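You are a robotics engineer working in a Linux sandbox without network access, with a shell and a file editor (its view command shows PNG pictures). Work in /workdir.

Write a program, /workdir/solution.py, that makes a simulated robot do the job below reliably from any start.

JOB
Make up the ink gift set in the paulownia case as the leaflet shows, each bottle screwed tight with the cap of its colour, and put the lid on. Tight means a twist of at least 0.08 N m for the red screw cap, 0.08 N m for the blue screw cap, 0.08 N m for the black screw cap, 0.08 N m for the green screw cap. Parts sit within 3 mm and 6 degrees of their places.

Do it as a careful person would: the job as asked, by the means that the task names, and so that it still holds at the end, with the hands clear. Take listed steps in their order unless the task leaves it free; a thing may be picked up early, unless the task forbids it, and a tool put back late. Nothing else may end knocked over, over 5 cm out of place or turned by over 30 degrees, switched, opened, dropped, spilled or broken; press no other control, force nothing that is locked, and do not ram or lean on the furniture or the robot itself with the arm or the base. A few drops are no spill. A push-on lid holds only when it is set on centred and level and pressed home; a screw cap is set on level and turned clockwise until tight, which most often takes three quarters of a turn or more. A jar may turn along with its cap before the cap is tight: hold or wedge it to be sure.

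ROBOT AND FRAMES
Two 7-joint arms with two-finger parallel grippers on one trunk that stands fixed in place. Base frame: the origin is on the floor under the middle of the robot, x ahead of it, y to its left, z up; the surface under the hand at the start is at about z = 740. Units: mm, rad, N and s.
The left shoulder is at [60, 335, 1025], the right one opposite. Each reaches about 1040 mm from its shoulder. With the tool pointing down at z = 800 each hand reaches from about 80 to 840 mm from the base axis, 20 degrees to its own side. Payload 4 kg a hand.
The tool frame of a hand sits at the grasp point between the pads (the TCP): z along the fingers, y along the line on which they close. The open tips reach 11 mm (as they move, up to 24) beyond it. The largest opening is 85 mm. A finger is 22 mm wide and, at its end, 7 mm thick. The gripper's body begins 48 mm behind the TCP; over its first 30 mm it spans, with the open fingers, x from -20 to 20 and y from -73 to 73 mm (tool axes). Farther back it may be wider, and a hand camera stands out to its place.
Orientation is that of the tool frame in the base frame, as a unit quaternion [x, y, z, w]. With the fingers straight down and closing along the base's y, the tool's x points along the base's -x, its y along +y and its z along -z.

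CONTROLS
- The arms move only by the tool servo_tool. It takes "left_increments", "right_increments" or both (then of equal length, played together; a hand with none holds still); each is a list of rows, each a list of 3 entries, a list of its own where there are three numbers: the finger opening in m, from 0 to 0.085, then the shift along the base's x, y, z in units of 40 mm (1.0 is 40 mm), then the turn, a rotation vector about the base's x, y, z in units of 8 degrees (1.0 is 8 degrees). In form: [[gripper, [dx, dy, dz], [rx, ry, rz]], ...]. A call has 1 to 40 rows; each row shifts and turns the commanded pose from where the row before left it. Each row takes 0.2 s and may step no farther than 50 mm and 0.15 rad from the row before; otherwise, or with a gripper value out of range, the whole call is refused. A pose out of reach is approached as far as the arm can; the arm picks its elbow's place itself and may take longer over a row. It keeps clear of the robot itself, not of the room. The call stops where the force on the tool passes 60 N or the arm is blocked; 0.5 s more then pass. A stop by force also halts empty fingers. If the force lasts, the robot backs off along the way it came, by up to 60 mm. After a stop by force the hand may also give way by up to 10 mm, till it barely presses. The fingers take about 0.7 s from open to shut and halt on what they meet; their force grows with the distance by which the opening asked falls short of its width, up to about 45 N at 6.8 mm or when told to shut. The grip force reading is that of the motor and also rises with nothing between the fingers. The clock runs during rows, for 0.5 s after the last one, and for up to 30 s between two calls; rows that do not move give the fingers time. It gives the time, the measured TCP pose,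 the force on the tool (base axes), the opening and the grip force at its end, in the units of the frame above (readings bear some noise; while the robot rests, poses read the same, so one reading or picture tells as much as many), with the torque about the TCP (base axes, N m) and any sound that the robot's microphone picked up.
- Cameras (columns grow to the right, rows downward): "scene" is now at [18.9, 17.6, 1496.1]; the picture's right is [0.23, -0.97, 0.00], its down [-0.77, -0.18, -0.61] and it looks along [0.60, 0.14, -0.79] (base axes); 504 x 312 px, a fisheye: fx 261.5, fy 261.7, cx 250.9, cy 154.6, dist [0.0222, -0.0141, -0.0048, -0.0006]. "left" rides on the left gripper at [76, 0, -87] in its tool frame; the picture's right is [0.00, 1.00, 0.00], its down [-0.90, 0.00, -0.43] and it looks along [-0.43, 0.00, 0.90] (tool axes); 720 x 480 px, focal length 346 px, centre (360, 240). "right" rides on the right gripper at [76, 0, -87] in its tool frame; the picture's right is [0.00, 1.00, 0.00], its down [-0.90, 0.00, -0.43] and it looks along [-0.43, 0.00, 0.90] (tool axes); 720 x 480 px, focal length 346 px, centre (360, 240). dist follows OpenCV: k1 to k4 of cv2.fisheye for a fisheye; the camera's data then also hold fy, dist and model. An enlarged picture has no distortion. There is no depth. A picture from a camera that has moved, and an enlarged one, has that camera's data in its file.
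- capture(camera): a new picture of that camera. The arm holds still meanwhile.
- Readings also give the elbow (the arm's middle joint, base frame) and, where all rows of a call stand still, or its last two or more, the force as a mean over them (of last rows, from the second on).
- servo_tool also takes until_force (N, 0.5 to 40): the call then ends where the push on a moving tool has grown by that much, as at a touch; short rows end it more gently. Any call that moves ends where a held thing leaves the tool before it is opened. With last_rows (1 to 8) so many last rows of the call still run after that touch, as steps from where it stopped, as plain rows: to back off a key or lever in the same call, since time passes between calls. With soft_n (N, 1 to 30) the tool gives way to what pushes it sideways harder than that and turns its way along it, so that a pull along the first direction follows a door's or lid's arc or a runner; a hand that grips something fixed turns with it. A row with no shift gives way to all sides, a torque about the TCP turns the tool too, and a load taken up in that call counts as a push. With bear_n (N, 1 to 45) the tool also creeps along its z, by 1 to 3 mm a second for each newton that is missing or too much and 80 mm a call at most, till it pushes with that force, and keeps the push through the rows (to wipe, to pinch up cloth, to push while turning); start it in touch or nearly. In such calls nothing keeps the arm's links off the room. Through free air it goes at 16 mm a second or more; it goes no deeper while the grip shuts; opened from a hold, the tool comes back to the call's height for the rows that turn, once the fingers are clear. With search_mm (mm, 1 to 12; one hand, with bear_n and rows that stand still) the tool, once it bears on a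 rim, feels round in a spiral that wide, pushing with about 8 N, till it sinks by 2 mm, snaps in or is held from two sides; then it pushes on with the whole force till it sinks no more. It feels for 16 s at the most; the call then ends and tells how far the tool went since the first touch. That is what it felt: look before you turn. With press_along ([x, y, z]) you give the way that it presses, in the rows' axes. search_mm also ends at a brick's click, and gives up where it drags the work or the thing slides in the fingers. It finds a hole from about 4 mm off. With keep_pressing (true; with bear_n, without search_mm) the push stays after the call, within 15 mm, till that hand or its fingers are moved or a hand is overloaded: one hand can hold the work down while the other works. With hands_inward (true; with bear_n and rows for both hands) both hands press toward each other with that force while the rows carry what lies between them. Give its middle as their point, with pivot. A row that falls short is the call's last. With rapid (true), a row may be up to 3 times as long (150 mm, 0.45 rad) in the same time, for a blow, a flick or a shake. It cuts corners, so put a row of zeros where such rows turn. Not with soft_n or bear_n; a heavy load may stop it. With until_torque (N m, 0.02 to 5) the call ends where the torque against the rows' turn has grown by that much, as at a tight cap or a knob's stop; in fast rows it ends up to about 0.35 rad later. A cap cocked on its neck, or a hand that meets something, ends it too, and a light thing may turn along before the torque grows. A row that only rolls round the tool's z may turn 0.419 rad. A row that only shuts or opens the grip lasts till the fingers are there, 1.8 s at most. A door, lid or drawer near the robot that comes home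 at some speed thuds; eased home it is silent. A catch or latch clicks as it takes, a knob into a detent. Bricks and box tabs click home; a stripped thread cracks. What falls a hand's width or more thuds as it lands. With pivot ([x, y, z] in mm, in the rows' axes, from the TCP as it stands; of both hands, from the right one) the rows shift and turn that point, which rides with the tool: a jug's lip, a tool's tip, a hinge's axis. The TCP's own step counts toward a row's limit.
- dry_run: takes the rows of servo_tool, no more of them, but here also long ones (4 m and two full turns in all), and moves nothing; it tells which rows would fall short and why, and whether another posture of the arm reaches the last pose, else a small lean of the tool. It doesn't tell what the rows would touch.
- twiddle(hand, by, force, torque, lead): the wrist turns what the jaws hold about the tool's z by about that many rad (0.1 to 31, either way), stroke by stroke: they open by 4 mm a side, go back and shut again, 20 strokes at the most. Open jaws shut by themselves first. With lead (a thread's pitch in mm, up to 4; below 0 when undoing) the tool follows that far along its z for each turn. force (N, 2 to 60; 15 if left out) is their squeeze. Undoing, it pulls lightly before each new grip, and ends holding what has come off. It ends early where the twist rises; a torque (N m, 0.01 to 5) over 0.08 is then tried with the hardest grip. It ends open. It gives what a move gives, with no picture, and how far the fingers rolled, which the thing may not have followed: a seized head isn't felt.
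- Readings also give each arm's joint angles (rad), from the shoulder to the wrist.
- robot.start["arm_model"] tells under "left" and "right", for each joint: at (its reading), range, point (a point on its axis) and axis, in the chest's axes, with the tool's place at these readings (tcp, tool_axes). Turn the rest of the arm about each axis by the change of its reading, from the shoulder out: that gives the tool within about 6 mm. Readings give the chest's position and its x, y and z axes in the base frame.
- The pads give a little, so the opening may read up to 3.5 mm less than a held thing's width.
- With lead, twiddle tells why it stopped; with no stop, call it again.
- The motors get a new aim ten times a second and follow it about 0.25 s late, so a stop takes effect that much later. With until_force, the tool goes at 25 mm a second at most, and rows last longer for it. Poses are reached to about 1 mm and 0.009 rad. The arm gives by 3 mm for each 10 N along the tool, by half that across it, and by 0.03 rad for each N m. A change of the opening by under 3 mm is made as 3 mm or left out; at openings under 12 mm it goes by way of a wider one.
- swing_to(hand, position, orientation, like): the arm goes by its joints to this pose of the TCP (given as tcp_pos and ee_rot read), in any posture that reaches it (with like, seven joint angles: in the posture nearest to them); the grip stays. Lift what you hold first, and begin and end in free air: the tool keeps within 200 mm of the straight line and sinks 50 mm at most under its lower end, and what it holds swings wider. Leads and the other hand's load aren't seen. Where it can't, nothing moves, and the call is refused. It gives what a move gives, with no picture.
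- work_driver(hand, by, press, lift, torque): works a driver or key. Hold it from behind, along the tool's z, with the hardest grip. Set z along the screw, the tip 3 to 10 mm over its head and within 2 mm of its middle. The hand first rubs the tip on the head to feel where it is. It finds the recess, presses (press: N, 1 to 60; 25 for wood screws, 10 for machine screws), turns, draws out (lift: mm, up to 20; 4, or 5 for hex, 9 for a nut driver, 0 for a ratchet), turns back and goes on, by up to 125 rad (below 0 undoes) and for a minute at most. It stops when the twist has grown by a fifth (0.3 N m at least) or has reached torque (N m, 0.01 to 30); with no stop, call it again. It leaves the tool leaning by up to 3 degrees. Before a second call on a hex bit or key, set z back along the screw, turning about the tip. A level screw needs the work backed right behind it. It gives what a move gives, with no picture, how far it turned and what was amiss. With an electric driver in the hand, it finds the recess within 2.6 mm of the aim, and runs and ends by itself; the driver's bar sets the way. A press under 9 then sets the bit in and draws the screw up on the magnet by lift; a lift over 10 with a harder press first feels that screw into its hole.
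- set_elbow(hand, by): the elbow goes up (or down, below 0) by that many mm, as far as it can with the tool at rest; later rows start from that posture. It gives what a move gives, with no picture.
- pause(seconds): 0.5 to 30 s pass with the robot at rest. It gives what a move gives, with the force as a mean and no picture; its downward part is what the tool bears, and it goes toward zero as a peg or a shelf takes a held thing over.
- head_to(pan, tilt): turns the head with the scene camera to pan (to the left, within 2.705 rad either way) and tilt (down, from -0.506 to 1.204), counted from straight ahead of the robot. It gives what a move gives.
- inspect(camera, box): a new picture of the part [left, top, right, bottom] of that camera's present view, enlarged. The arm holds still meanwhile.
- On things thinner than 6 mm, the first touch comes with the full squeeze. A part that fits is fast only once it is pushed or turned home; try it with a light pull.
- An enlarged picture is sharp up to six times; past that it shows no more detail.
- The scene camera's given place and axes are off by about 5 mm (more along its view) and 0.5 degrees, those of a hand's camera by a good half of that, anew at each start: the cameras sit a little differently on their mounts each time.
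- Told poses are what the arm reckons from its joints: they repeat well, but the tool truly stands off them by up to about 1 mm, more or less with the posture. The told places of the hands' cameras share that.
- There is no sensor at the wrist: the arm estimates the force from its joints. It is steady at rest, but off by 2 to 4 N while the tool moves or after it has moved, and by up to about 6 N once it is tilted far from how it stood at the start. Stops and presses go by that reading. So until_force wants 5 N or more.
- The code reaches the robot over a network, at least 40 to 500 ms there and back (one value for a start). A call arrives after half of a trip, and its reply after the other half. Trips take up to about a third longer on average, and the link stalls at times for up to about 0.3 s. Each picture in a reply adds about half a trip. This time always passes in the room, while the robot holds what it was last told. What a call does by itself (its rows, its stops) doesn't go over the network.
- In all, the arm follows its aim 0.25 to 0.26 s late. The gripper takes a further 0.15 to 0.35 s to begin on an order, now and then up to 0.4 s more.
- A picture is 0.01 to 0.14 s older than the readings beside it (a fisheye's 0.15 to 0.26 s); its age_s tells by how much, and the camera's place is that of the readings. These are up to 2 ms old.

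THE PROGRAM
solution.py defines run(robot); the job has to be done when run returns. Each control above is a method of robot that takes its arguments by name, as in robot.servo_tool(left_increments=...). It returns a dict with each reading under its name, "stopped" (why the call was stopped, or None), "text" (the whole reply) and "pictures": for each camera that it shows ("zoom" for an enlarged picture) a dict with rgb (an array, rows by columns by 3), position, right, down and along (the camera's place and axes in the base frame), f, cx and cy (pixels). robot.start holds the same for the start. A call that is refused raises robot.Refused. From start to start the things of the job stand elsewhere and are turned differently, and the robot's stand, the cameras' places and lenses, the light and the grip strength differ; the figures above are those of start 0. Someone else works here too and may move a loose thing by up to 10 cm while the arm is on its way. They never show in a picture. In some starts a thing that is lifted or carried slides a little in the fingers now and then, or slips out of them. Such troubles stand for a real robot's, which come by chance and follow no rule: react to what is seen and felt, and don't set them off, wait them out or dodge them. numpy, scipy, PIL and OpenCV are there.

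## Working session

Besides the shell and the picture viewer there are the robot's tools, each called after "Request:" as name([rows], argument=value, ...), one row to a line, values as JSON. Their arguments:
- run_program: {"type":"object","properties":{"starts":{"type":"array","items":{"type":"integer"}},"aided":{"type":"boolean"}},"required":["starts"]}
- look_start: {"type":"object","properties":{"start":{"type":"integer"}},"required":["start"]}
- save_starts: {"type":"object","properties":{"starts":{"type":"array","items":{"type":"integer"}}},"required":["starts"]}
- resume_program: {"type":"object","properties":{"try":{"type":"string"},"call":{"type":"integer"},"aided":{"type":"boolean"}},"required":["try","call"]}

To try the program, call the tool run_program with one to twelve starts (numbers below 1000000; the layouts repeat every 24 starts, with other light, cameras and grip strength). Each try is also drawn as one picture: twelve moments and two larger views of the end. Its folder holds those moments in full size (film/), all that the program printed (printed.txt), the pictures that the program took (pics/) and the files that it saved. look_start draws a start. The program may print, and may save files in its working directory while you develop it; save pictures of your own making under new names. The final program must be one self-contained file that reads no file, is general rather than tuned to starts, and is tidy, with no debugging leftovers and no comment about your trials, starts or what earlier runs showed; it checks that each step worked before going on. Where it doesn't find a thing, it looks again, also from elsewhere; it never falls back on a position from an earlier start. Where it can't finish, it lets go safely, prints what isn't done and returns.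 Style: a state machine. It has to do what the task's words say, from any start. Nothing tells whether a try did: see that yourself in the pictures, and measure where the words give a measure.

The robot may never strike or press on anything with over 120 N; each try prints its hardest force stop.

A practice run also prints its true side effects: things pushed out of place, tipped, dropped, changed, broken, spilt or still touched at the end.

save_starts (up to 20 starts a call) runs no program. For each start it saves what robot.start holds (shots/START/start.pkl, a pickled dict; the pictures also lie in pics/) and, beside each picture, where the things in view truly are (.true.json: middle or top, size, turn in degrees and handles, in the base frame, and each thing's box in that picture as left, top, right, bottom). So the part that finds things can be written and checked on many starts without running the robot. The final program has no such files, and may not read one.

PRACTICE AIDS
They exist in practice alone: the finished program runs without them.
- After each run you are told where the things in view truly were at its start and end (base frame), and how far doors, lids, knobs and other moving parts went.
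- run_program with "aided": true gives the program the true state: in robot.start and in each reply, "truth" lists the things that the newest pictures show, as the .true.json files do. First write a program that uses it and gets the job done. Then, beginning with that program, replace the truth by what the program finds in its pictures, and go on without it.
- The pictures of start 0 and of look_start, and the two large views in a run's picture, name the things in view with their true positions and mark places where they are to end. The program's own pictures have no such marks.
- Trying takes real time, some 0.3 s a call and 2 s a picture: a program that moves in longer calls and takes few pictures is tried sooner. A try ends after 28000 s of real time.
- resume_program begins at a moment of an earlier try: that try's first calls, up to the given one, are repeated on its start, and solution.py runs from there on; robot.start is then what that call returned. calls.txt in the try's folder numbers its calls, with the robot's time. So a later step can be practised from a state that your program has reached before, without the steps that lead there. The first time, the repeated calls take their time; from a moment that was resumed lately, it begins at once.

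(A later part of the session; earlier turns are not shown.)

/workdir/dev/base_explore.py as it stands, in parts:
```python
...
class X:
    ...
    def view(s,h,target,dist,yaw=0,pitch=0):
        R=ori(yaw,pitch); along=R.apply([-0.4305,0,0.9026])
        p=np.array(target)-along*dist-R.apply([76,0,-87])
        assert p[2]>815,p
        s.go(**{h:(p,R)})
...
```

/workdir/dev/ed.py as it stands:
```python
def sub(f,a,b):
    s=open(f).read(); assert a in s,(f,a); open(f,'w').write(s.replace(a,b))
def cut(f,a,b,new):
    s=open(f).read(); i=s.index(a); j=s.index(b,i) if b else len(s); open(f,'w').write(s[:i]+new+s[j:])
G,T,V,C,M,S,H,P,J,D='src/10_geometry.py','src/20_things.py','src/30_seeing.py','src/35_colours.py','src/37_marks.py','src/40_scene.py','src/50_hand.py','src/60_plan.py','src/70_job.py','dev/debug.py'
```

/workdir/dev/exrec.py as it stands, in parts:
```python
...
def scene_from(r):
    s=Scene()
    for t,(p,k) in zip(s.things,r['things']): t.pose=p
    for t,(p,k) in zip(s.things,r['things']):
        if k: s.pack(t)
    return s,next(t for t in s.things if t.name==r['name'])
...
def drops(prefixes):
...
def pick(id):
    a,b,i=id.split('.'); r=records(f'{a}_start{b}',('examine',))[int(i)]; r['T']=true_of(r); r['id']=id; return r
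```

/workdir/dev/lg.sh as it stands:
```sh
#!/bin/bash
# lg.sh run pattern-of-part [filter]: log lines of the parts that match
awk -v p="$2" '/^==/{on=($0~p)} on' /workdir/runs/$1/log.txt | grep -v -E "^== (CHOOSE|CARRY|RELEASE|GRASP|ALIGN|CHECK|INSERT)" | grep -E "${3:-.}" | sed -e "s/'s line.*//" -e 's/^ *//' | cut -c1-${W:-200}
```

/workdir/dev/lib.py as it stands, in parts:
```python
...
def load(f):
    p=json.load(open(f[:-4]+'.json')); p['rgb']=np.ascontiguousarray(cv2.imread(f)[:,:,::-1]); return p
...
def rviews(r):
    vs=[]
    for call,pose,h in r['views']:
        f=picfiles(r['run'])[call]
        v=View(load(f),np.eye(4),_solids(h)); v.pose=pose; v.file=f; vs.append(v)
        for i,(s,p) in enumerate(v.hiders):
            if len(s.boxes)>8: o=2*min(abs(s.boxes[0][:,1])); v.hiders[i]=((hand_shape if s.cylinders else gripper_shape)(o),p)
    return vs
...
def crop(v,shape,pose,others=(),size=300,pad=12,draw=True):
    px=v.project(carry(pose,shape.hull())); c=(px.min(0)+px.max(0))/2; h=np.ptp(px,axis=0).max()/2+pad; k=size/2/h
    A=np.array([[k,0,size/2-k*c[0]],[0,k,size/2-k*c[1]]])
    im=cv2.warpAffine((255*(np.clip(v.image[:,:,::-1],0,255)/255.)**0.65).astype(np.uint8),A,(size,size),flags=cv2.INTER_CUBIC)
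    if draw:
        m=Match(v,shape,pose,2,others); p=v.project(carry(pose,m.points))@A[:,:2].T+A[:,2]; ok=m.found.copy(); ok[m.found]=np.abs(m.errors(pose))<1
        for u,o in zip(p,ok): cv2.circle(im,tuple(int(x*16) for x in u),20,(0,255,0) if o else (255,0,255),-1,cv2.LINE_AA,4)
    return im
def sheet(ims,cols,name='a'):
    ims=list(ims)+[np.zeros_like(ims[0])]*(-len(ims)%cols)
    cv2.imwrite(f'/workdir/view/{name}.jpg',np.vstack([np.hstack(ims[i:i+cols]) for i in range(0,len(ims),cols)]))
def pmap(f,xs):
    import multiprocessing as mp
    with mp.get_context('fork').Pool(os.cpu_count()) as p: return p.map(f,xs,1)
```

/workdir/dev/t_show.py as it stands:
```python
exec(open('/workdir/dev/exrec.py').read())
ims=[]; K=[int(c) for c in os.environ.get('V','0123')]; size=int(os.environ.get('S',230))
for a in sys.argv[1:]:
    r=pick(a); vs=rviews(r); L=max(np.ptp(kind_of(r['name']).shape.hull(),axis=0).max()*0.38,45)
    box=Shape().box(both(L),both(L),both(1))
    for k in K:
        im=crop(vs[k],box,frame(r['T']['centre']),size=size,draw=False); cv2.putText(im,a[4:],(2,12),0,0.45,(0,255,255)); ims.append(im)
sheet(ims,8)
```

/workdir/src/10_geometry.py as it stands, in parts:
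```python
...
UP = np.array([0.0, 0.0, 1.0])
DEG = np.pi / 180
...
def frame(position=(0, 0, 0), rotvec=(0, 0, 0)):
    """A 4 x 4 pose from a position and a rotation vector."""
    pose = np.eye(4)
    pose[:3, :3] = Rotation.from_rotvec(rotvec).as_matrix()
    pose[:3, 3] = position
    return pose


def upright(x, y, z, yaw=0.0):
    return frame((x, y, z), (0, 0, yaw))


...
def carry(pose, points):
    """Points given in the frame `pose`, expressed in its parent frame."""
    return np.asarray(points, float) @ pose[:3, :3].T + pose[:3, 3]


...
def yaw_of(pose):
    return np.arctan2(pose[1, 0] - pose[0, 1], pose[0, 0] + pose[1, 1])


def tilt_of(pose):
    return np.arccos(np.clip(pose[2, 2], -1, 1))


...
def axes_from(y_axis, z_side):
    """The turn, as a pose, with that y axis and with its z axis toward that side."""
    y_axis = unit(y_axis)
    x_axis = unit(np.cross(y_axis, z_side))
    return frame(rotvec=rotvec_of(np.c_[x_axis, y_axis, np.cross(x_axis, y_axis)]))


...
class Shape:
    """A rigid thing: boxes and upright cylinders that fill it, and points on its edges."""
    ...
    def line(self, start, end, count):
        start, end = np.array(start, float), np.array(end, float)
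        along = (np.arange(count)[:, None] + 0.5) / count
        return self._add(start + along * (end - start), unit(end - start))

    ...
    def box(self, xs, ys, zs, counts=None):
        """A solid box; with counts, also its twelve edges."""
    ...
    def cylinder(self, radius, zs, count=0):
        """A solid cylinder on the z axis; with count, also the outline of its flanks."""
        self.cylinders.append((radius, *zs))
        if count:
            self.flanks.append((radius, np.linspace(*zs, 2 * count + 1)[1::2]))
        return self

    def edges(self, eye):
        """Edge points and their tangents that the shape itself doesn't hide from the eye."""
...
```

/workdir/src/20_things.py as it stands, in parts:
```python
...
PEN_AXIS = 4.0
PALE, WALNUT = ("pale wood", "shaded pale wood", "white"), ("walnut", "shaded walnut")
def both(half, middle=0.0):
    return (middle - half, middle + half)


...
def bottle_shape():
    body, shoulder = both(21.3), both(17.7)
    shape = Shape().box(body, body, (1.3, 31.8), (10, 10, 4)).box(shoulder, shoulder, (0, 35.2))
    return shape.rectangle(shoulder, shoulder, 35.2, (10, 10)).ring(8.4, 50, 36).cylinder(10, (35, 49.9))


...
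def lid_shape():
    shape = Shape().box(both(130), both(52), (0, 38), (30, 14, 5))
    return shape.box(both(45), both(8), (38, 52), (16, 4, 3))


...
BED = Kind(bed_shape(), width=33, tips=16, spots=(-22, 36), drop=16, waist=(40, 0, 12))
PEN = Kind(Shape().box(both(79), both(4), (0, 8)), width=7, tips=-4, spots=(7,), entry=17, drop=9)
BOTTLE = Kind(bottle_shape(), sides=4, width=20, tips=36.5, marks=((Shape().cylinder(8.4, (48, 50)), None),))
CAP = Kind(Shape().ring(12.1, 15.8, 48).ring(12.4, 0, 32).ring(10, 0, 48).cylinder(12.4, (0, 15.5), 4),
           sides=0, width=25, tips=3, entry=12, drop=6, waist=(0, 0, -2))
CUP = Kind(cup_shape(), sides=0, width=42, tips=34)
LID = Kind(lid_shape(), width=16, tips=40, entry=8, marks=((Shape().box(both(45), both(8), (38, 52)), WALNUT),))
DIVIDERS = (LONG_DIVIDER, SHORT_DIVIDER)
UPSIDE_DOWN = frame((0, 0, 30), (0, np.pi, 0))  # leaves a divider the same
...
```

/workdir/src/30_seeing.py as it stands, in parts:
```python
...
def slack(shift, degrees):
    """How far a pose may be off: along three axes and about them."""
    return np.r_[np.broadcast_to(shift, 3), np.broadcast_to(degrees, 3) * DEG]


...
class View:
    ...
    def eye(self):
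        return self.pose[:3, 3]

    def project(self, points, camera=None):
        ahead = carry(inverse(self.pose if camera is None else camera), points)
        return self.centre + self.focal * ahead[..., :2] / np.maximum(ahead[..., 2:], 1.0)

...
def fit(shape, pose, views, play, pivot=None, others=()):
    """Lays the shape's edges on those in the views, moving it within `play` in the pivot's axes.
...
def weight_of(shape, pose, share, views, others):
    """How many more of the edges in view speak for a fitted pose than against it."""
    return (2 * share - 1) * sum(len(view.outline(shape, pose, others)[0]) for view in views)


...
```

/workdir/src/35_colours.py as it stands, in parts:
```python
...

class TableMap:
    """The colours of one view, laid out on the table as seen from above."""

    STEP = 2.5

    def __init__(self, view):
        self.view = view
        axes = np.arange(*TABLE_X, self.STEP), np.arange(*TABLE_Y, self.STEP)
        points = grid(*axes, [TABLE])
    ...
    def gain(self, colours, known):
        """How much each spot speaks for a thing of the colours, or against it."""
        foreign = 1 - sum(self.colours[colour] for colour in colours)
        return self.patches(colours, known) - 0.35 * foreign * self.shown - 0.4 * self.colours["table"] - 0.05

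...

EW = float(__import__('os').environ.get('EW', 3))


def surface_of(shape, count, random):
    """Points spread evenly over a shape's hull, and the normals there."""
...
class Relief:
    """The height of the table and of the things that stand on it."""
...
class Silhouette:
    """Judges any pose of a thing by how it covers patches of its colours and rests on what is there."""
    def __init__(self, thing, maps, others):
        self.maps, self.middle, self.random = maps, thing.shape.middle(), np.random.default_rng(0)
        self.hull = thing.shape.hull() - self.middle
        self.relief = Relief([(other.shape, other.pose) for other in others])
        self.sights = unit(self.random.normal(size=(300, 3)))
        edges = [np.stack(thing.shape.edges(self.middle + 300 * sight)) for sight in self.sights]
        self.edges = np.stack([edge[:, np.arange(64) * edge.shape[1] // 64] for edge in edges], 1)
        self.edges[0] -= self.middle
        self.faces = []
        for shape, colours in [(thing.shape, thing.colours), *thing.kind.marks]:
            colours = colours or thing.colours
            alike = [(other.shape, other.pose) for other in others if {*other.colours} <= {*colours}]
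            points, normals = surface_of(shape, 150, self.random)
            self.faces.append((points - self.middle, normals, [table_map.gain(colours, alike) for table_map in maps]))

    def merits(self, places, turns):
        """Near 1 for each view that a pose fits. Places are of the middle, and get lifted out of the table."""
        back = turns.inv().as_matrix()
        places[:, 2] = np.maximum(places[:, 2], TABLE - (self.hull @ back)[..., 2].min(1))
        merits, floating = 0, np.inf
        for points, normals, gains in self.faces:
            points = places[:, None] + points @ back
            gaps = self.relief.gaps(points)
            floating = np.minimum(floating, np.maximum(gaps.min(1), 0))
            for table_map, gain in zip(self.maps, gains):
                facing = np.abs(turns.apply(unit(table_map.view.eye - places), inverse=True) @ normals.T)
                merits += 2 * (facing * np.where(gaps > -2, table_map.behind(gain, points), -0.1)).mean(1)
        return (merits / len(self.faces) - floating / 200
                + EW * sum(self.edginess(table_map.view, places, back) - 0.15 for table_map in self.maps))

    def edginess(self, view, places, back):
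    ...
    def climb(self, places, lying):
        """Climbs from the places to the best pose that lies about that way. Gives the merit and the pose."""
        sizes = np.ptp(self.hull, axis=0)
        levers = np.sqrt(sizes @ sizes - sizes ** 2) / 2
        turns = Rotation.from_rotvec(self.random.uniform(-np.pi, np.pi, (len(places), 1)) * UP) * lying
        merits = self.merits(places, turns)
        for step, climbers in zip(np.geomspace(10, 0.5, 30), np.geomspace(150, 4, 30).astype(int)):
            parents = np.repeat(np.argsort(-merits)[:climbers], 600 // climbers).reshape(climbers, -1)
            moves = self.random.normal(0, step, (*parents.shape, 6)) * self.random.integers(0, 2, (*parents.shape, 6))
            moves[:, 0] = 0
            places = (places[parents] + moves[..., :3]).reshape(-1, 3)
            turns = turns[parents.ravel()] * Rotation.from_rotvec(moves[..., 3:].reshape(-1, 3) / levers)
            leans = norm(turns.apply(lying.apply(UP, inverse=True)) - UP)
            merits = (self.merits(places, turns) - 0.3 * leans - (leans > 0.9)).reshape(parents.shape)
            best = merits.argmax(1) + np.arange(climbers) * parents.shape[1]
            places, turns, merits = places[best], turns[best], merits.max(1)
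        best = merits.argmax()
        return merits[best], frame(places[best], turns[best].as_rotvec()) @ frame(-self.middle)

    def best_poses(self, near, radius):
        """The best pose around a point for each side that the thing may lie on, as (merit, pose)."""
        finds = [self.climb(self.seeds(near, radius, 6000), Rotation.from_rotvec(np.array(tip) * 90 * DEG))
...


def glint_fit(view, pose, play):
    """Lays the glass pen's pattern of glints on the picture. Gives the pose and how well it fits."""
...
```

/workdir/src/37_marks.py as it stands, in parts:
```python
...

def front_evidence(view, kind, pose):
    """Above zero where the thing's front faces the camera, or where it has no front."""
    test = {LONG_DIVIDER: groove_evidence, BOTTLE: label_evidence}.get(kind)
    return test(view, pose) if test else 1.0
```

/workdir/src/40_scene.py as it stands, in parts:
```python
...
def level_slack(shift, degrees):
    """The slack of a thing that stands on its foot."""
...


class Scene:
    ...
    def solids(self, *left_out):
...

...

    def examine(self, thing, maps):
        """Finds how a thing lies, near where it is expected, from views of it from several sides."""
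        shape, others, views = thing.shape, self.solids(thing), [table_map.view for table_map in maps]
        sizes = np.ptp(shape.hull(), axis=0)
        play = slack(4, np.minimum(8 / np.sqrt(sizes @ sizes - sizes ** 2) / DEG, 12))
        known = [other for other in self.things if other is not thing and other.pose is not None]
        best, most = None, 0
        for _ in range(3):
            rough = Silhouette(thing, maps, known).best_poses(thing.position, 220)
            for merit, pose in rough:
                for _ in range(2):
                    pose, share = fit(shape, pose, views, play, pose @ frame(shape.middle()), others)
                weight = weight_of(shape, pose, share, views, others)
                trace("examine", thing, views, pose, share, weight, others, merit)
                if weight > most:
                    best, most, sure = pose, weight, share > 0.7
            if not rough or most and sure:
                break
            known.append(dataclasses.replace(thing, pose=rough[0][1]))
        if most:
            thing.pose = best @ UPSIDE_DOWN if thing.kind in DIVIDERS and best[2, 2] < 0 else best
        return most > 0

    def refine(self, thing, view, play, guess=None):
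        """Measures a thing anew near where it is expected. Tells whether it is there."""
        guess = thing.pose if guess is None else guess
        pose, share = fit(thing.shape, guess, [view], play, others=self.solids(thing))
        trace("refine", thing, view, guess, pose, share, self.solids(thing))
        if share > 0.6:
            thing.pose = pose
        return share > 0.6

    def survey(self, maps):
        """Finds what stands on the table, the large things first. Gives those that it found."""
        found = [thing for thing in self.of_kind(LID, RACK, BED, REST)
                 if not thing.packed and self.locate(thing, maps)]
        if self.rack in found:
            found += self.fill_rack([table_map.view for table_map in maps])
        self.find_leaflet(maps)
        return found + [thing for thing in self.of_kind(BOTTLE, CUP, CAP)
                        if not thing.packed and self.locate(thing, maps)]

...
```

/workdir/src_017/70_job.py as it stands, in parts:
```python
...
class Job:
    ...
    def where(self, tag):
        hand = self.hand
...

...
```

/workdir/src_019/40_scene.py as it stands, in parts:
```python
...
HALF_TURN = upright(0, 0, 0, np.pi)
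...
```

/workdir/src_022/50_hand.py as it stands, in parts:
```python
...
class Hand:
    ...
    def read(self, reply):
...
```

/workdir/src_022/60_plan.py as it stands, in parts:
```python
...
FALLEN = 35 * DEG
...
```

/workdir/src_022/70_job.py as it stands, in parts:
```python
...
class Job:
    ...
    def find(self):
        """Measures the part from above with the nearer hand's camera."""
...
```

```bash
cd /workdir; cut -c1-170 /tmp/bash_jobs.1000/616e724e9530/stdout; grep -H WIDE runs/022_start*/log.txt | cut -c10-110; W=170 dev/lg.sh 022_start34 'pen bed' | grep -v -E "^(rough|anchor|register|ends|inhand|dip|seated|locate)" | sed -n 30,42p; grep -n -A3 -E "FIND_CASE lid call (1354|1389)" runs/022_start26/log.txt | cut -c1-330; sed -n '1355,1356p' runs/022_start26/calls.txt | cut -c1-300; python3 - <<'E'
import pickle,numpy as np
np.set_printoptions(precision=2,suppress=True)
for c in (1354,1355,1389,1390): print(pickle.load(open(f'runs/022_start26/state{c}.pkl','rb'))['hands'][1][1][:3].ravel())
E
```

```text
BAD 022.24.14 black bottle [694.0, 12.0, 761.0] tilt 90: found err 76.5 tilt 100 moved 51 12s
      m3.97 s0.53 w11 e73 t108 | m3.95 s0.70 w85 e77 t100 | m3.85 s0.78 w34 e121 t3 | m3.78 s0.70 w86 e76 t100 | m3.59 s0.48 w-8 e5 t172
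BAD 022.24.18 blue cap [429.0, -1.0, 749.0] tilt 178: found err 5.2 tilt 179 moved 145 9s
      m4.01 s0.89 w96 e5 t4 | m3.84 s0.96 w121 e5 t179 | m3.69 s0.00 w0 e163 t88 | m3.24 s0.55 w20 e8 t80 | m3.17 s0.58 w33 e8 t79
BAD 022.25.1 long divider [641.0, 13.0, 743.0] tilt 90: found err 58.7 tilt 8 moved 29 19s
      m5.41 s0.66 w116 e4 t82 | m5.17 s0.64 w117 e3 t89 | m3.67 s0.55 w52 e42 t3 | m3.62 s0.50 w0 e19 t100 | m3.33 s0.65 w103 e1 t91 | m3.25 s0.78 w247 e59 t172
BAD 022.25.6 short divider 3 [514.0, 98.0, 742.0] tilt 90: found err 135.1 tilt 89 moved 50 10s
      m6.14 s0.76 w164 e135 t89 | m6.12 s0.78 w175 e135 t89 | m4.80 s0.65 w85 e132 t140 | m4.66 s0.63 w75 e132 t40 | m4.28 s0.56 w30 e138 t63
BAD 022.27.1 short divider 3 [755.0, 214.0, 763.0] tilt 0: found err 29.4 tilt 90 moved 31 9s
      m6.08 s0.80 w213 e29 t90 | m6.01 s0.79 w210 e27 t90 | m4.25 s0.62 w82 e92 t92 | m4.11 s0.69 w82 e90 t174 | m4.03 s0.59 w50 e29 t12
BAD 022.28.3 lid [606.0, -82.0, 805.0] tilt 27: found err 13.7 tilt 154 moved 50 22s
      m5.74 s0.69 w183 e1 t26 | m2.96 s0.70 w188 e1 t26 | m2.92 s0.36 w-67 e8 t158 | m3.47 s0.69 w184 e1 t26 | m3.38 s0.92 w250 e14 t154
113 of 119
start24/log.txt:   WIDE [364.9, 619.0, 1015.9] [73.9, -340.1, 1445.1]
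start26/log.txt:   WIDE [74.0, 340.2, 1445.2] [396.0, -577.1, 966.0]
start26/log.txt:   WIDE [423.1, 420.9, 1218.1] [364.0, -621.3, 1011.1]
start26/log.txt:   WIDE [423.1, 420.9, 1218.1] [336.1, -636.9, 1106.0]
start26/log.txt:   WIDE [423.1, 420.9, 1218.1] [331.9, -637.1, 1120.1]
start31/log.txt:   WIDE [402.2, 536.8, 1155.8] [73.9, -342.0, 1445.2]
start31/log.txt:   WIDE [380.2, 546.2, 1192.0] [426.1, -354.9, 1231.1]
start34/log.txt:   WIDE [34.9, 549.1, 1382.8] [198.9, -300.2, 1421.0]
start34/log.txt:   WIDE [71.9, 345.1, 1445.3] [348.0, -592.2, 866.2]
start34/log.txt:   WIDE [71.9, 345.1, 1445.3] [380.9, -597.7, 979.9]
start34/log.txt:   WIDE [423.0, 397.9, 1226.2] [291.9, -630.0, 841.9]
start34/log.txt:   WIDE [423.0, 397.9, 1226.2] [287.0, -632.0, 839.1]
examine 0.67 141 [326.8 83.6 755.5] tilt 90 T:[15.7 -0.38 -1.37] yaw -179.6 tilt 90 d109
examine 0.53 17 [315.3 67.3 769.9] tilt 179 T:[4.27 -4.58 0.85] yaw -132.2 tilt 90 d110
orient 242.26 222.28
grasp left [352.6 69.3 772.7] 179.42 [-0.00 0.00 -0.00] False
refine [0.02 -0.15 -0.22 -0.00 0.01 -0.11] 0.65 T:[1.66 -2.46 -1.76] yaw 0.2 tilt 90 d111
closed 23.70 [0.60 -0.50 0.90] [0.22 0.06 0.51 -0.00 -0.23 -0.10]
== HAND_OVER pen bed call 399 t 703
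handover [0.16 0.39 0.00 2.17 -1.15 0.88 -2.41] [0.36 0.52 0.00 1.89 -1.15 0.82 0.49]
refine [0.55 0.02 -0.23 3.55 -1.74 0.21] 0.56 T:[-0.88 0.21 -0.19] yaw 0.3 tilt 134 d112
== STAGE pen bed call 410 t 727
stopped in row 12 (left hand): FORCE
staged [330.0 -100.1 755.4 -1.07 127.0 -126.7] [-1.60 0.20 0.80]
== FIND pen bed call 419 t 751
1039:== FIND_CASE lid call 1354 t 2462
1040-   the right upper arm leant on something, up to 57 N / hardest press of base, trunk or arm so far: 51 N / stops so far: 4, the hardest at 60 N / stopped in row 15 (right hand): the arm was blocked (upper arm on something outside); the commanded pose is now the measured one
1041-   INTERRUPTED Blocked()
1042-== FIND_CASE lid call 1355 t 2467
--
1089:== FIND_CASE lid call 1389 t 2517
1090-   the right forearm leant on something, up to 59 N / hardest press of base, trunk or arm so far: 80 N / stops so far: 8, the hardest at 60 N / stopped in row 20 (right hand): the arm was blocked (forearm on something outside); the commanded pose is now the measured one
1091-   INTERRUPTED Blocked()
1092-== FIND_CASE lid call 1390 t 2523
1355 2467.2 s servo_tool
1356 2469.7 s servo_tool
[  0.03  -1.    -0.05 577.    -0.43  -0.06   0.9   15.9   -0.9   -0.
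  -0.43 830.9 ]
[   0.03   -1.     -0.07  372.2    -0.44   -0.08    0.89 -201.3    -0.9
   -0.     -0.44  889.2 ]
[  0.01  -1.    -0.05 573.    -0.1   -0.05   0.99   4.5   -0.99  -0.01
  -0.1  826.  ]
[  -0.01   -1.     -0.07  373.1    -0.08   -0.06    0.99 -345.     -1.
    0.01   -0.08  936.7 ]
```

```bash
cd /workdir; export OMP_NUM_THREADS=1 OPENBLAS_NUM_THREADS=1; W=150 dev/lg.sh 022_start24 'black bottle' | grep -v -E "^(rough|anchor|register|ends|inhand|dip|seated|locate|TRUTH)" | sed -n 8,22p; python3 - <<'E'
exec(open('/workdir/dev/exrec.py').read())
ids=[r['id'] for r in drops(['022']) if r['name']=='pen']; open('dev/pens.txt','w').write(' '.join(ids))
for i in ids: r=pick(i); print(i,r['T']['centre'],r['T']['yaw'],r['T'].get('tilt'),r['guess'][:3,3],yaw_of(r['guess'])/DEG)
E
python3 dev/t_show.py $(cat dev/pens.txt)
```

```text
== EXAMINE black bottle call 790 t 1396
examine 0.50 0 [693.6 37.4 769.0] tilt 92 T:[2.82 0.65 6.95] yaw -165.6 tilt 90 d237
examine 0.53 14 [670.1 11.9 762.8] tilt 88 T:[1.00 1.62 2.83] yaw 8.3 tilt 90 d238
grasp left [678.7 12.5 777.9] 4.12 [-0.00 -24.0 -0.00] False
refine [1.09 0.47 -0.00 -0.00 -0.00 0.01] 0.59 T:[1.00 2.16 1.78] yaw 8.4 tilt 90 d239
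== EXAMINE black bottle call 809 t 1433
== SEARCH black bottle call 827 t 1464
slots 0.62
== FIND black bottle call 835 t 1481
grasp left [693.1 15.0 800.3] 107.24 [-0.00 -0.00 -0.00] True
refine [2.18 2.76 0.00 -0.00 -0.00 -0.59] 0.40 T:[-3.79 5.03 3.97] yaw 92.7 tilt 90 d240
== EXAMINE black bottle call 842 t 1502
examine 0.51 7 [705.6 -3.25 766.3] tilt 88 T:[-2.91 5.04 6.33] yaw -150.5 tilt 90 d241
grasp left [696.9 8.95 782.7] 125.21 [-0.00 0.00 0.00] False
refine [-0.30 -1.75 -0.10 -0.00 0.00 -0.40] 0.58 T:[-2.47 5.32 4.63] yaw -150.9 tilt 90 d242
022.24.11 [723.0, -26.0, 760.0] -109.0 86 [667.52 -37.75 816.42] -102.02945127304258
022.25.12 [610.0, -22.0, 749.0] -76.0 88 [606.95 -17.54 816.22] -78.55442865569381
022.27.3 [678.0, -29.0, 744.0] 96.0 88 [624.3  -49.77 814.98] -90.0
022.29.3 [619.0, 92.0, 744.0] -175.0 88 [581.15  97.18 816.32] -89.59508451556361
022.30.4 [629.0, 72.0, 744.0] -96.0 88 [587.72  95.57 816.1 ] -90.64913501330699
022.31.4 [591.0, 50.0, 780.0] -90.0 88 [570.99  49.9  815.7 ] -89.67583760292095
022.32.6 [625.0, 8.0, 744.0] 5.0 88 [574.38  -1.13 815.64] -90.97256569507884
022.33.10 [578.0, 96.0, 767.0] -1.0 88 [576.45 100.59 815.8 ] -90.08111232370821
022.34.3 [635.0, 68.0, 744.0] 174.0 88 [597.64  56.27 815.49] -96.64728295297783
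022.35.11 [580.0, 109.0, 767.0] 0.0 88 [579.33 107.93 816.12] -87.89318526000703
```

View /workdir/view/a.jpg

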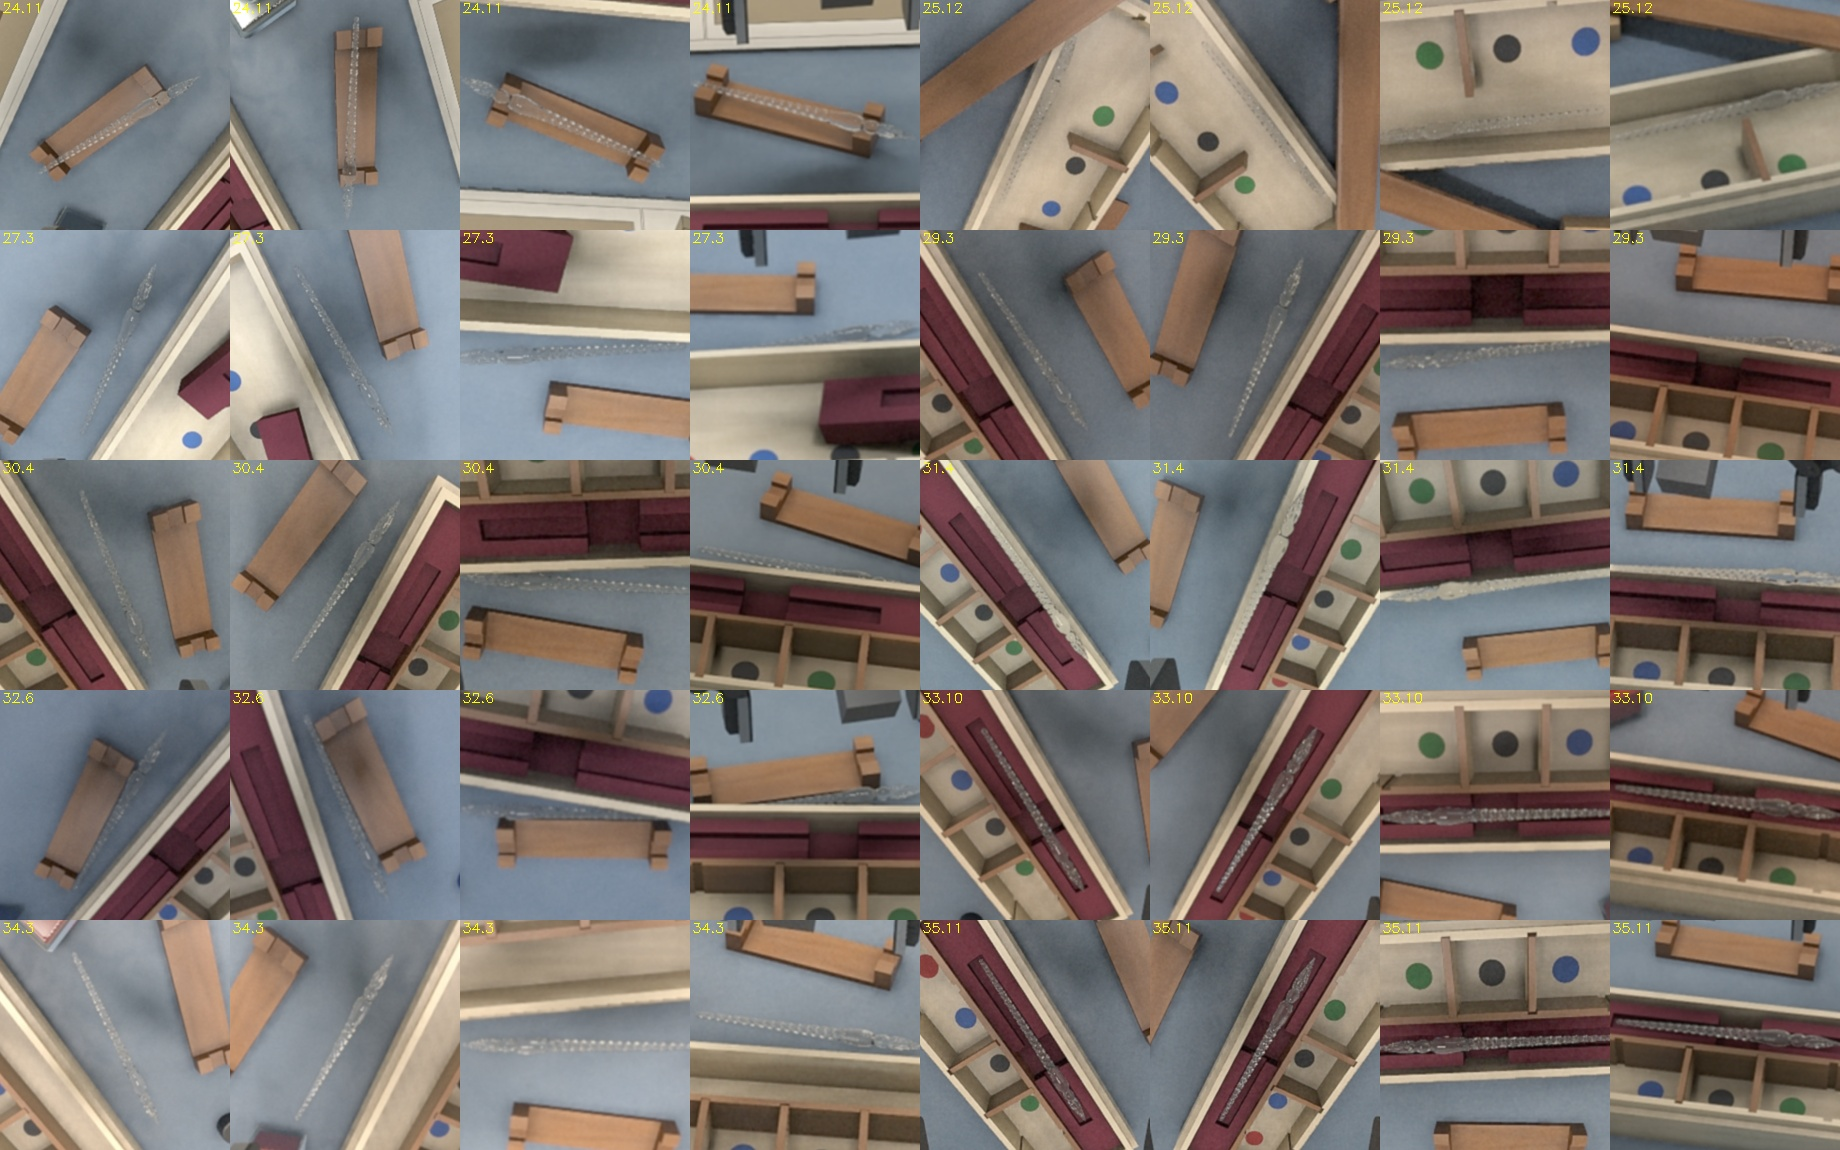

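```bash
cd /workdir; export OMP_NUM_THREADS=1 OPENBLAS_NUM_THREADS=1; cat > dev/t_spark.py <<'E'
exec(open('/workdir/dev/exrec.py').read())
def sparkle(view):
    light = np.log(view.image.mean(2) + 30)
    lines = [cv2.line(np.zeros((9, 9), np.uint8), (x, y), (8 - x, 8 - y), 1) for x, y in [(0,0),(2,0),(4,0),(6,0),(8,0),(0,2),(0,4),(0,6)]]
    dots = light - np.max([cv2.morphologyEx(light, cv2.MORPH_OPEN, line) for line in lines], 0)
    return np.minimum(10 * cv2.GaussianBlur(np.clip(dots / 0.05 - 0.5, 0, 1), (0, 0), 2.5), 1)
ims=[]
for a in open('dev/pens.txt').read().split():
    r=pick(a); vs=rviews(r); box=Shape().box(both(90),both(90),both(1))
    for v in vs:
        v.image=np.dstack([sparkle(v)*255]*3); ims.append(crop(v,box,frame(r['T']['centre']),size=190,draw=False))
sheet(ims,8)
E
python3 dev/t_spark.py
```

```text
(no output)
```

View /workdir/view/a.jpg

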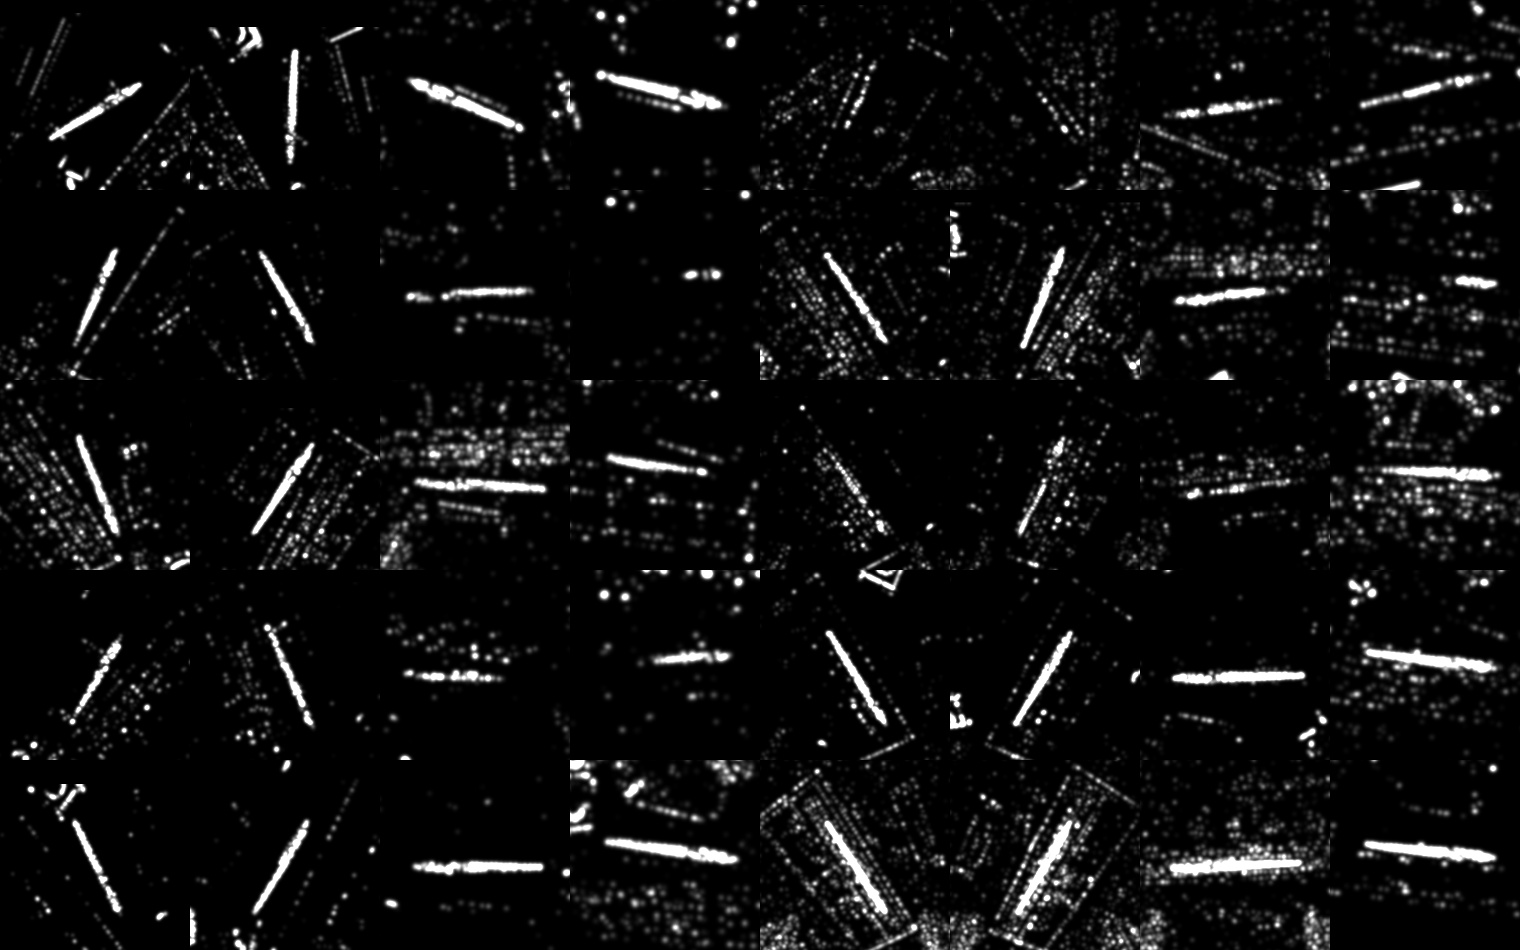

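```bash
cd /workdir; export OMP_NUM_THREADS=1 OPENBLAS_NUM_THREADS=1; python3 - <<'E'
exec(open('dev/ed.py').read())
sub(C,"EW = float(__import__('os').environ.get('EW', 3))\n\n\n","")
sub(C,'''        return (merits / len(self.faces) - floating / 200
                + EW * sum(self.edginess(table_map.view, places, back) - 0.15 for table_map in self.maps))
''','''        merits /= len(self.faces)
        if self.edges.size:
            edginess = sum(self.edginess(table_map.view, places, back) - 0.15 for table_map in self.maps)
            merits += edginess * np.clip(2 + 5 * merits / len(self.maps), 0, 3)
        return merits - floating / 200
''')
sub(C,"edge[:, np.arange(64) * edge.shape[1] // 64] for","edge[:, np.arange(64 * edge.any()) * edge.shape[1] // 64] for")
sub(C,'''        """How much each spot speaks for a thing of the colours, or against it."""
''','''        """How much each spot speaks for a thing of the colours, or against it. Clear glass has none."""
        if not colours:
            return np.float32(glitter(self.view, self.view.project(self.points)) * self.shown - 0.15)
''')
sub(C,'''class TableMap:''','''def glitter(view, pixels):
    """How much denser small bright dots lie at the pixels than around them, up to 1."""
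    light = np.log(view.image.mean(2) + 30)
    lines = [cv2.line(np.zeros((9, 9), np.uint8), (x, 0), (8 - x, 8), 1) for x in range(0, 9, 2)]
    smooth = np.max([cv2.morphologyEx(light, cv2.MORPH_OPEN, way) for line in lines for way in (line, line.T)], 0)
    near, far = (cv2.GaussianBlur(np.clip(20 * (light - smooth) - 0.5, 0, 1), (0, 0), blur) for blur in (2.5, 10))
    return cv2.remap(1.5 * (near - far) / (near + far + 0.04), np.float32(pixels), None, cv2.INTER_LINEAR)


class TableMap:''')
cut(S,"    def examine(self","    def survey(self",'''    def examine(self, thing, maps):
        """Finds how a thing lies, near where it is expected, from views of it from several sides."""
        shape, others, views = thing.shape, self.solids(thing), [table_map.view for table_map in maps]
        known = [other for other in self.things if other is not thing and other.pose is not None]
        silhouette, finds = Silhouette(thing, maps, known), []
        play = slack(4, np.minimum(4 / silhouette.levers / DEG, 12))
        for merit, pose in silhouette.best_poses(thing.position, 220):
            if thing.kind is PEN:
                pose, share = tell_nib(views, pose), merit
            else:
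                for _ in range(2):
                    pose, share = fit(shape, pose, views, play, pose @ frame(shape.middle()), others)
            weight = weight_of(shape, pose, share, views, others)
            trace("examine", thing, views, pose, share, weight, others, merit)
            finds.append((merit + weight / 80, share, pose))
        _, share, pose = max(finds, key=lambda find: find[0], default=(0, 0, None))
        if share > 0.45:
            thing.pose = pose @ UPSIDE_DOWN if thing.kind in DIVIDERS and pose[2, 2] < 0 else pose
        return share > 0.45

    def refine(self, thing, view, play, guess=None):
        """Measures a thing anew near where it is expected. Tells whether it is there."""
        guess = thing.pose if guess is None else guess
        if thing.kind is PEN:
            (pose, share), least = glint_fit(view, guess, play), 0.04
        else:
            pose, share = fit(thing.shape, guess, [view], play, frame(carry(guess, thing.shape.middle())),
                              self.solids(thing))
            least = 0.6 if tilt_of(guess) < FALLEN else 0.45
        trace("refine", thing, view, guess, pose, share, self.solids(thing))
        if share > least:
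            thing.pose = pose
        return share > least

''')
sub(C,'''        sizes = np.ptp(self.hull, axis=0)
        levers = np.sqrt(sizes @ sizes - sizes ** 2) / 2
''','')
sub(C,"reshape(-1, 3) / levers)","reshape(-1, 3) / self.levers)")
sub(C,'''        self.relief = Relief(''','''        sizes = np.ptp(self.hull, axis=0)
        self.levers = np.sqrt(sizes @ sizes - sizes ** 2) / 2
        self.relief = Relief(''')
sub(M,'''def front_evidence(''','''def tell_nib(views, pose):
    """The pose of the pen with that axis, with its nib at the end where the glints show it."""
    middle, along = carry(pose, PEN_AXIS * UP), pose[:3, 0]
    poses = [frame(middle) @ axes_from(np.cross(UP, way * along), UP) @ frame(-PEN_AXIS * UP) for way in (1, -1)]
    fits = max(([glint_fit(view, pose, slack((8, 2, 0), 1)) for view in views] for pose in poses),
               key=lambda fits: sum(merit for _, merit in fits))
    return max(fits, key=lambda result: result[1])[0]


def front_evidence(''')
E
git diff --stat 2>/dev/null | tail -1; grep -n "fit(thing.shape, guess" src_022/40_scene.py
cat > dev/t_pen2.py <<'E'
exec(open('/workdir/dev/exrec.py').read())
def trace(tag,*a):
    if tag=='examine': L.append(a[6])
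def one(a):
    global L; L=[]
    r=pick(a); s,part=scene_from(r); vs=rviews(r)[:3]; t0=time.time(); ok=s.examine(part,[TableMap(v) for v in vs])
    g=[[glint_fit(v,part.pose@t,slack((8,2,0),1))[1] for v in vs] for t in (np.eye(4),HALF_TURN)]
    return f"{a} {ok} {carry(part.pose,4*UP)-r['T']['centre']} yaw {yaw_of(part.pose)/DEG:.0f} tilt {tilt_of(part.pose)/DEG:.1f} {np.array(L)} {np.array(g).ravel()} {time.time()-t0:.0f}s"
for l in pmap(one,open('dev/pens.txt').read().split()): print(l)
E
python3 dev/t_pen2.py
```

```text
113:        pose, share = fit(thing.shape, guess, [view], play, others=self.solids(thing))
022.24.11 True [-0.21 -1.22  0.12] yaw -117 tilt 0.0 [0.57 0.51 0.43 0.35] [0.25 0.2  0.22 0.14 0.13 0.14] 7s
022.25.12 False [-3.06  4.46 71.22] yaw -79 tilt 0.2 [] [-0.    0.03  0.01  0.    0.01  0.03] 4s
022.27.3 True [-1.1  -2.73  0.04] yaw -84 tilt 0.0 [0.56 0.46 0.38 0.38] [0.17 0.18 0.12 0.15 0.13 0.08] 7s
022.29.3 True [-0.22  0.01  0.54] yaw -85 tilt 0.0 [0.52 0.46 0.39 0.33] [0.17 0.3  0.17 0.12 0.19 0.14] 7s
022.30.4 True [0.53 0.96 0.95] yaw -96 tilt 0.0 [0.67 0.6  0.54 0.5 ] [0.15 0.25 0.16 0.13 0.17 0.11] 7s
022.31.4 False [-20.02  -0.1   39.7 ] yaw -90 tilt 0.1 [] [0.04 0.02 0.07 0.04 0.01 0.05] 4s
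022.32.6 False [-50.63  -9.15  75.64] yaw -91 tilt 0.3 [0.33 0.27 0.25 0.19] [ 0.02 -0.    0.03  0.03  0.    0.01] 7s
022.33.10 False [-1.53  4.6  52.8 ] yaw -90 tilt 0.2 [0.41 0.39 0.32 0.31] [ 0.01 -0.   -0.    0.01  0.01 -0.  ] 7s
022.34.3 True [-0.57 -4.15  0.88] yaw -95 tilt 0.0 [0.61 0.52 0.51 0.42] [0.12 0.2  0.21 0.07 0.16 0.13] 7s
022.35.11 True [0.01 0.48 4.04] yaw -89 tilt 0.0 [0.45 0.42 0.3  0.28] [0.35 0.36 0.29 0.23 0.25 0.21] 7s
```

```bash
cd /workdir; export OMP_NUM_THREADS=1 OPENBLAS_NUM_THREADS=1; python3 - <<'E'
exec(open('dev/ed.py').read())
sub(C,"for shape, colours in [(thing.shape, thing.colours), *thing.kind.marks]:","for shape, colours in thing.kind.marks or [(thing.shape, None)]:")
sub(C,"np.where(gaps > -2,","np.where(gaps > -4,")
sub(T,"tips=36.5, marks=((Shape().cylinder(8.4, (48, 50)), None),))","tips=36.5,\n              marks=((bottle_shape(), None), (Shape().cylinder(8.4, (48, 50)), None)))")
sub(T,"entry=8, marks=((Shape().box(both(45), both(8), (38, 52)), WALNUT),))","entry=8,\n           marks=((lid_shape(), None), (Shape().box(both(45), both(8), (38, 52)), WALNUT)))")
sub(T,"entry=17, drop=9)","entry=17, drop=9,\n           marks=((Shape().box(both(77), both(1), both(1, PEN_AXIS)), None),))")
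E
python3 dev/t_pen2.py; python3 dev/t_exam.py 022.{24.14,25.1,28.3} $(cat dev/hard2.txt)
```

```text
022.24.11 True [ 0.37 -1.25  1.22] yaw -117 tilt 0.0 [1.18 1.16 1.16 1.13] [0.25 0.21 0.23 0.14 0.13 0.14] 9s
022.25.12 False [-3.06  4.46 71.22] yaw -79 tilt 0.2 [0.37 0.34 0.27 0.25] [-0.    0.03  0.01  0.    0.01  0.03] 9s
022.27.3 True [-0.84 -2.42  0.71] yaw -84 tilt 0.0 [1.14 1.13 1.11 1.08] [0.18 0.18 0.13 0.15 0.13 0.08] 9s
022.29.3 True [-0.03 -0.12  1.56] yaw -85 tilt 0.0 [1.23 1.21 1.21 1.2 ] [0.17 0.3  0.17 0.12 0.19 0.15] 9s
022.30.4 True [0.54 0.95 2.74] yaw -97 tilt 0.0 [1.29 1.27 1.27 1.22] [0.15 0.26 0.16 0.13 0.17 0.11] 9s
022.31.4 True [-1.05 -2.7  -1.13] yaw -90 tilt 0.0 [0.57 0.57 0.55 0.54] [0.16 0.15 0.06 0.11 0.1  0.06] 9s
022.32.6 True [-0.3   4.83  3.75] yaw -84 tilt 0.0 [0.92 0.91 0.88 0.87] [0.12 0.12 0.07 0.1  0.08 0.06] 9s
022.33.10 True [0.61 0.28 2.07] yaw -91 tilt 0.0 [1.45 1.45 1.44 1.44] [0.32 0.33 0.3  0.21 0.26 0.21] 9s
022.34.3 True [-0.59 -4.9   1.13] yaw -95 tilt 0.0 [1.3  1.29 1.28 1.28] [0.12 0.2  0.2  0.07 0.16 0.13] 9s
022.35.11 True [-0.51  0.79  0.24] yaw -88 tilt 0.0 [1.39 1.38 1.36 1.35] [0.34 0.35 0.3  0.22 0.24 0.21] 9s
BAD 022.24.14 black bottle [694.0, 12.0, 761.0] tilt 90: found err 10.6 tilt 129 moved 51 16s
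      m3.59 s0.48 w-5 e5 t172 | m3.59 s0.50 w0 e8 t6 | m3.47 s0.55 w16 e11 t129 | m3.33 s0.56 w22 e10 t130 | m3.29 s0.54 w14 e10 t130
BAD 022.26.4 red bottle [467.0, 182.0, 761.0] tilt 90: NONE err 88.9 tilt 0 moved 47 15s
      m4.27 s0.40 w-79 e9 t13 | m3.61 s0.44 w-24 e7 t174 | m3.42 s0.43 w-30 e9 t127 | m3.29 s0.44 w-26 e12 t126 | m3.24 s0.39 w-48 e21 t133
9 of 11
```

```bash
cd /workdir; export OMP_NUM_THREADS=1 OPENBLAS_NUM_THREADS=1; python3 - <<'E'
exec(open('/workdir/dev/exrec.py').read())
ims=[]
for a in ('022.24.14','022.26.4'):
    r=pick(a); vs=rviews(r)[:3]; sh=BOTTLE.shape
    F=[fit(sh,p:=upright(*r['T']['centre'],y*DEG)@frame(rotvec=(np.pi/2,0,0))@frame(-sh.middle()),vs,level_slack(2,8),frame(r['T']['centre'])) for y in range(0,360,15)]
    F.sort(key=lambda f:-f[1]); print([(round(f[1],2),f[0][:2,2]) for f in F[:5]])
    ims+=[crop(v,sh,F[0][0],size=300) for v in vs]
sheet(ims,6)
E
for r in runs/01[6-9]* runs/022*; do grep -H "   pen \[" $r/log.txt | cut -c6-90; done | awk '{printf "%s %s %s %s | ", $1,$3,$4,$NF}' | sed 's/.log.txt://g; s/_start/./g'
```

```text
[(np.float64(0.69), array([ 1.  , -0.04])), (np.float64(0.69), array([ 1.  , -0.07])), (np.float64(0.49), array([1.  , 0.06])), (np.float64(0.47), array([ 0.93, -0.36])), (np.float64(0.45), array([-0.05, -1.  ]))]
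[(np.float64(0.67), array([-0.21,  0.98])), (np.float64(0.63), array([-0.2 ,  0.98])), (np.float64(0.53), array([-0.34,  0.94])), (np.float64(0.44), array([-1.  , -0.03])), (np.float64(0.4), array([-0.99,  0.12]))]
017.13 [-2.54 -0.89 0.27 | 017.14 [0.51 0.49 0.26 | 017.4 [-3.99 1.03 0.31 | 017.5 [-3.50 0.50 0.27 | 017.6 [-3.50 1.50 0.28 | 017.7 [-2.55 -1.93 0.31 | 019.10 [-3.48 2.03 0.30 | 019.11 [2.02 1.98 0.29 | 019.15 [0.96 -2.02 0.31 | 019.17 [-3.53 1.44 0.27 | 019.19 [-3.99 1.03 0.30 | 019.20 [-3.46 2.56 0.32 | 019.21 [1.00 -0.51 0.31 | 019.23 [-1.00 0.51 0.26 | 019.8 [4.50 0.04 0.27 | 019.9 [-3.02 -0.37 0.27 | 
```

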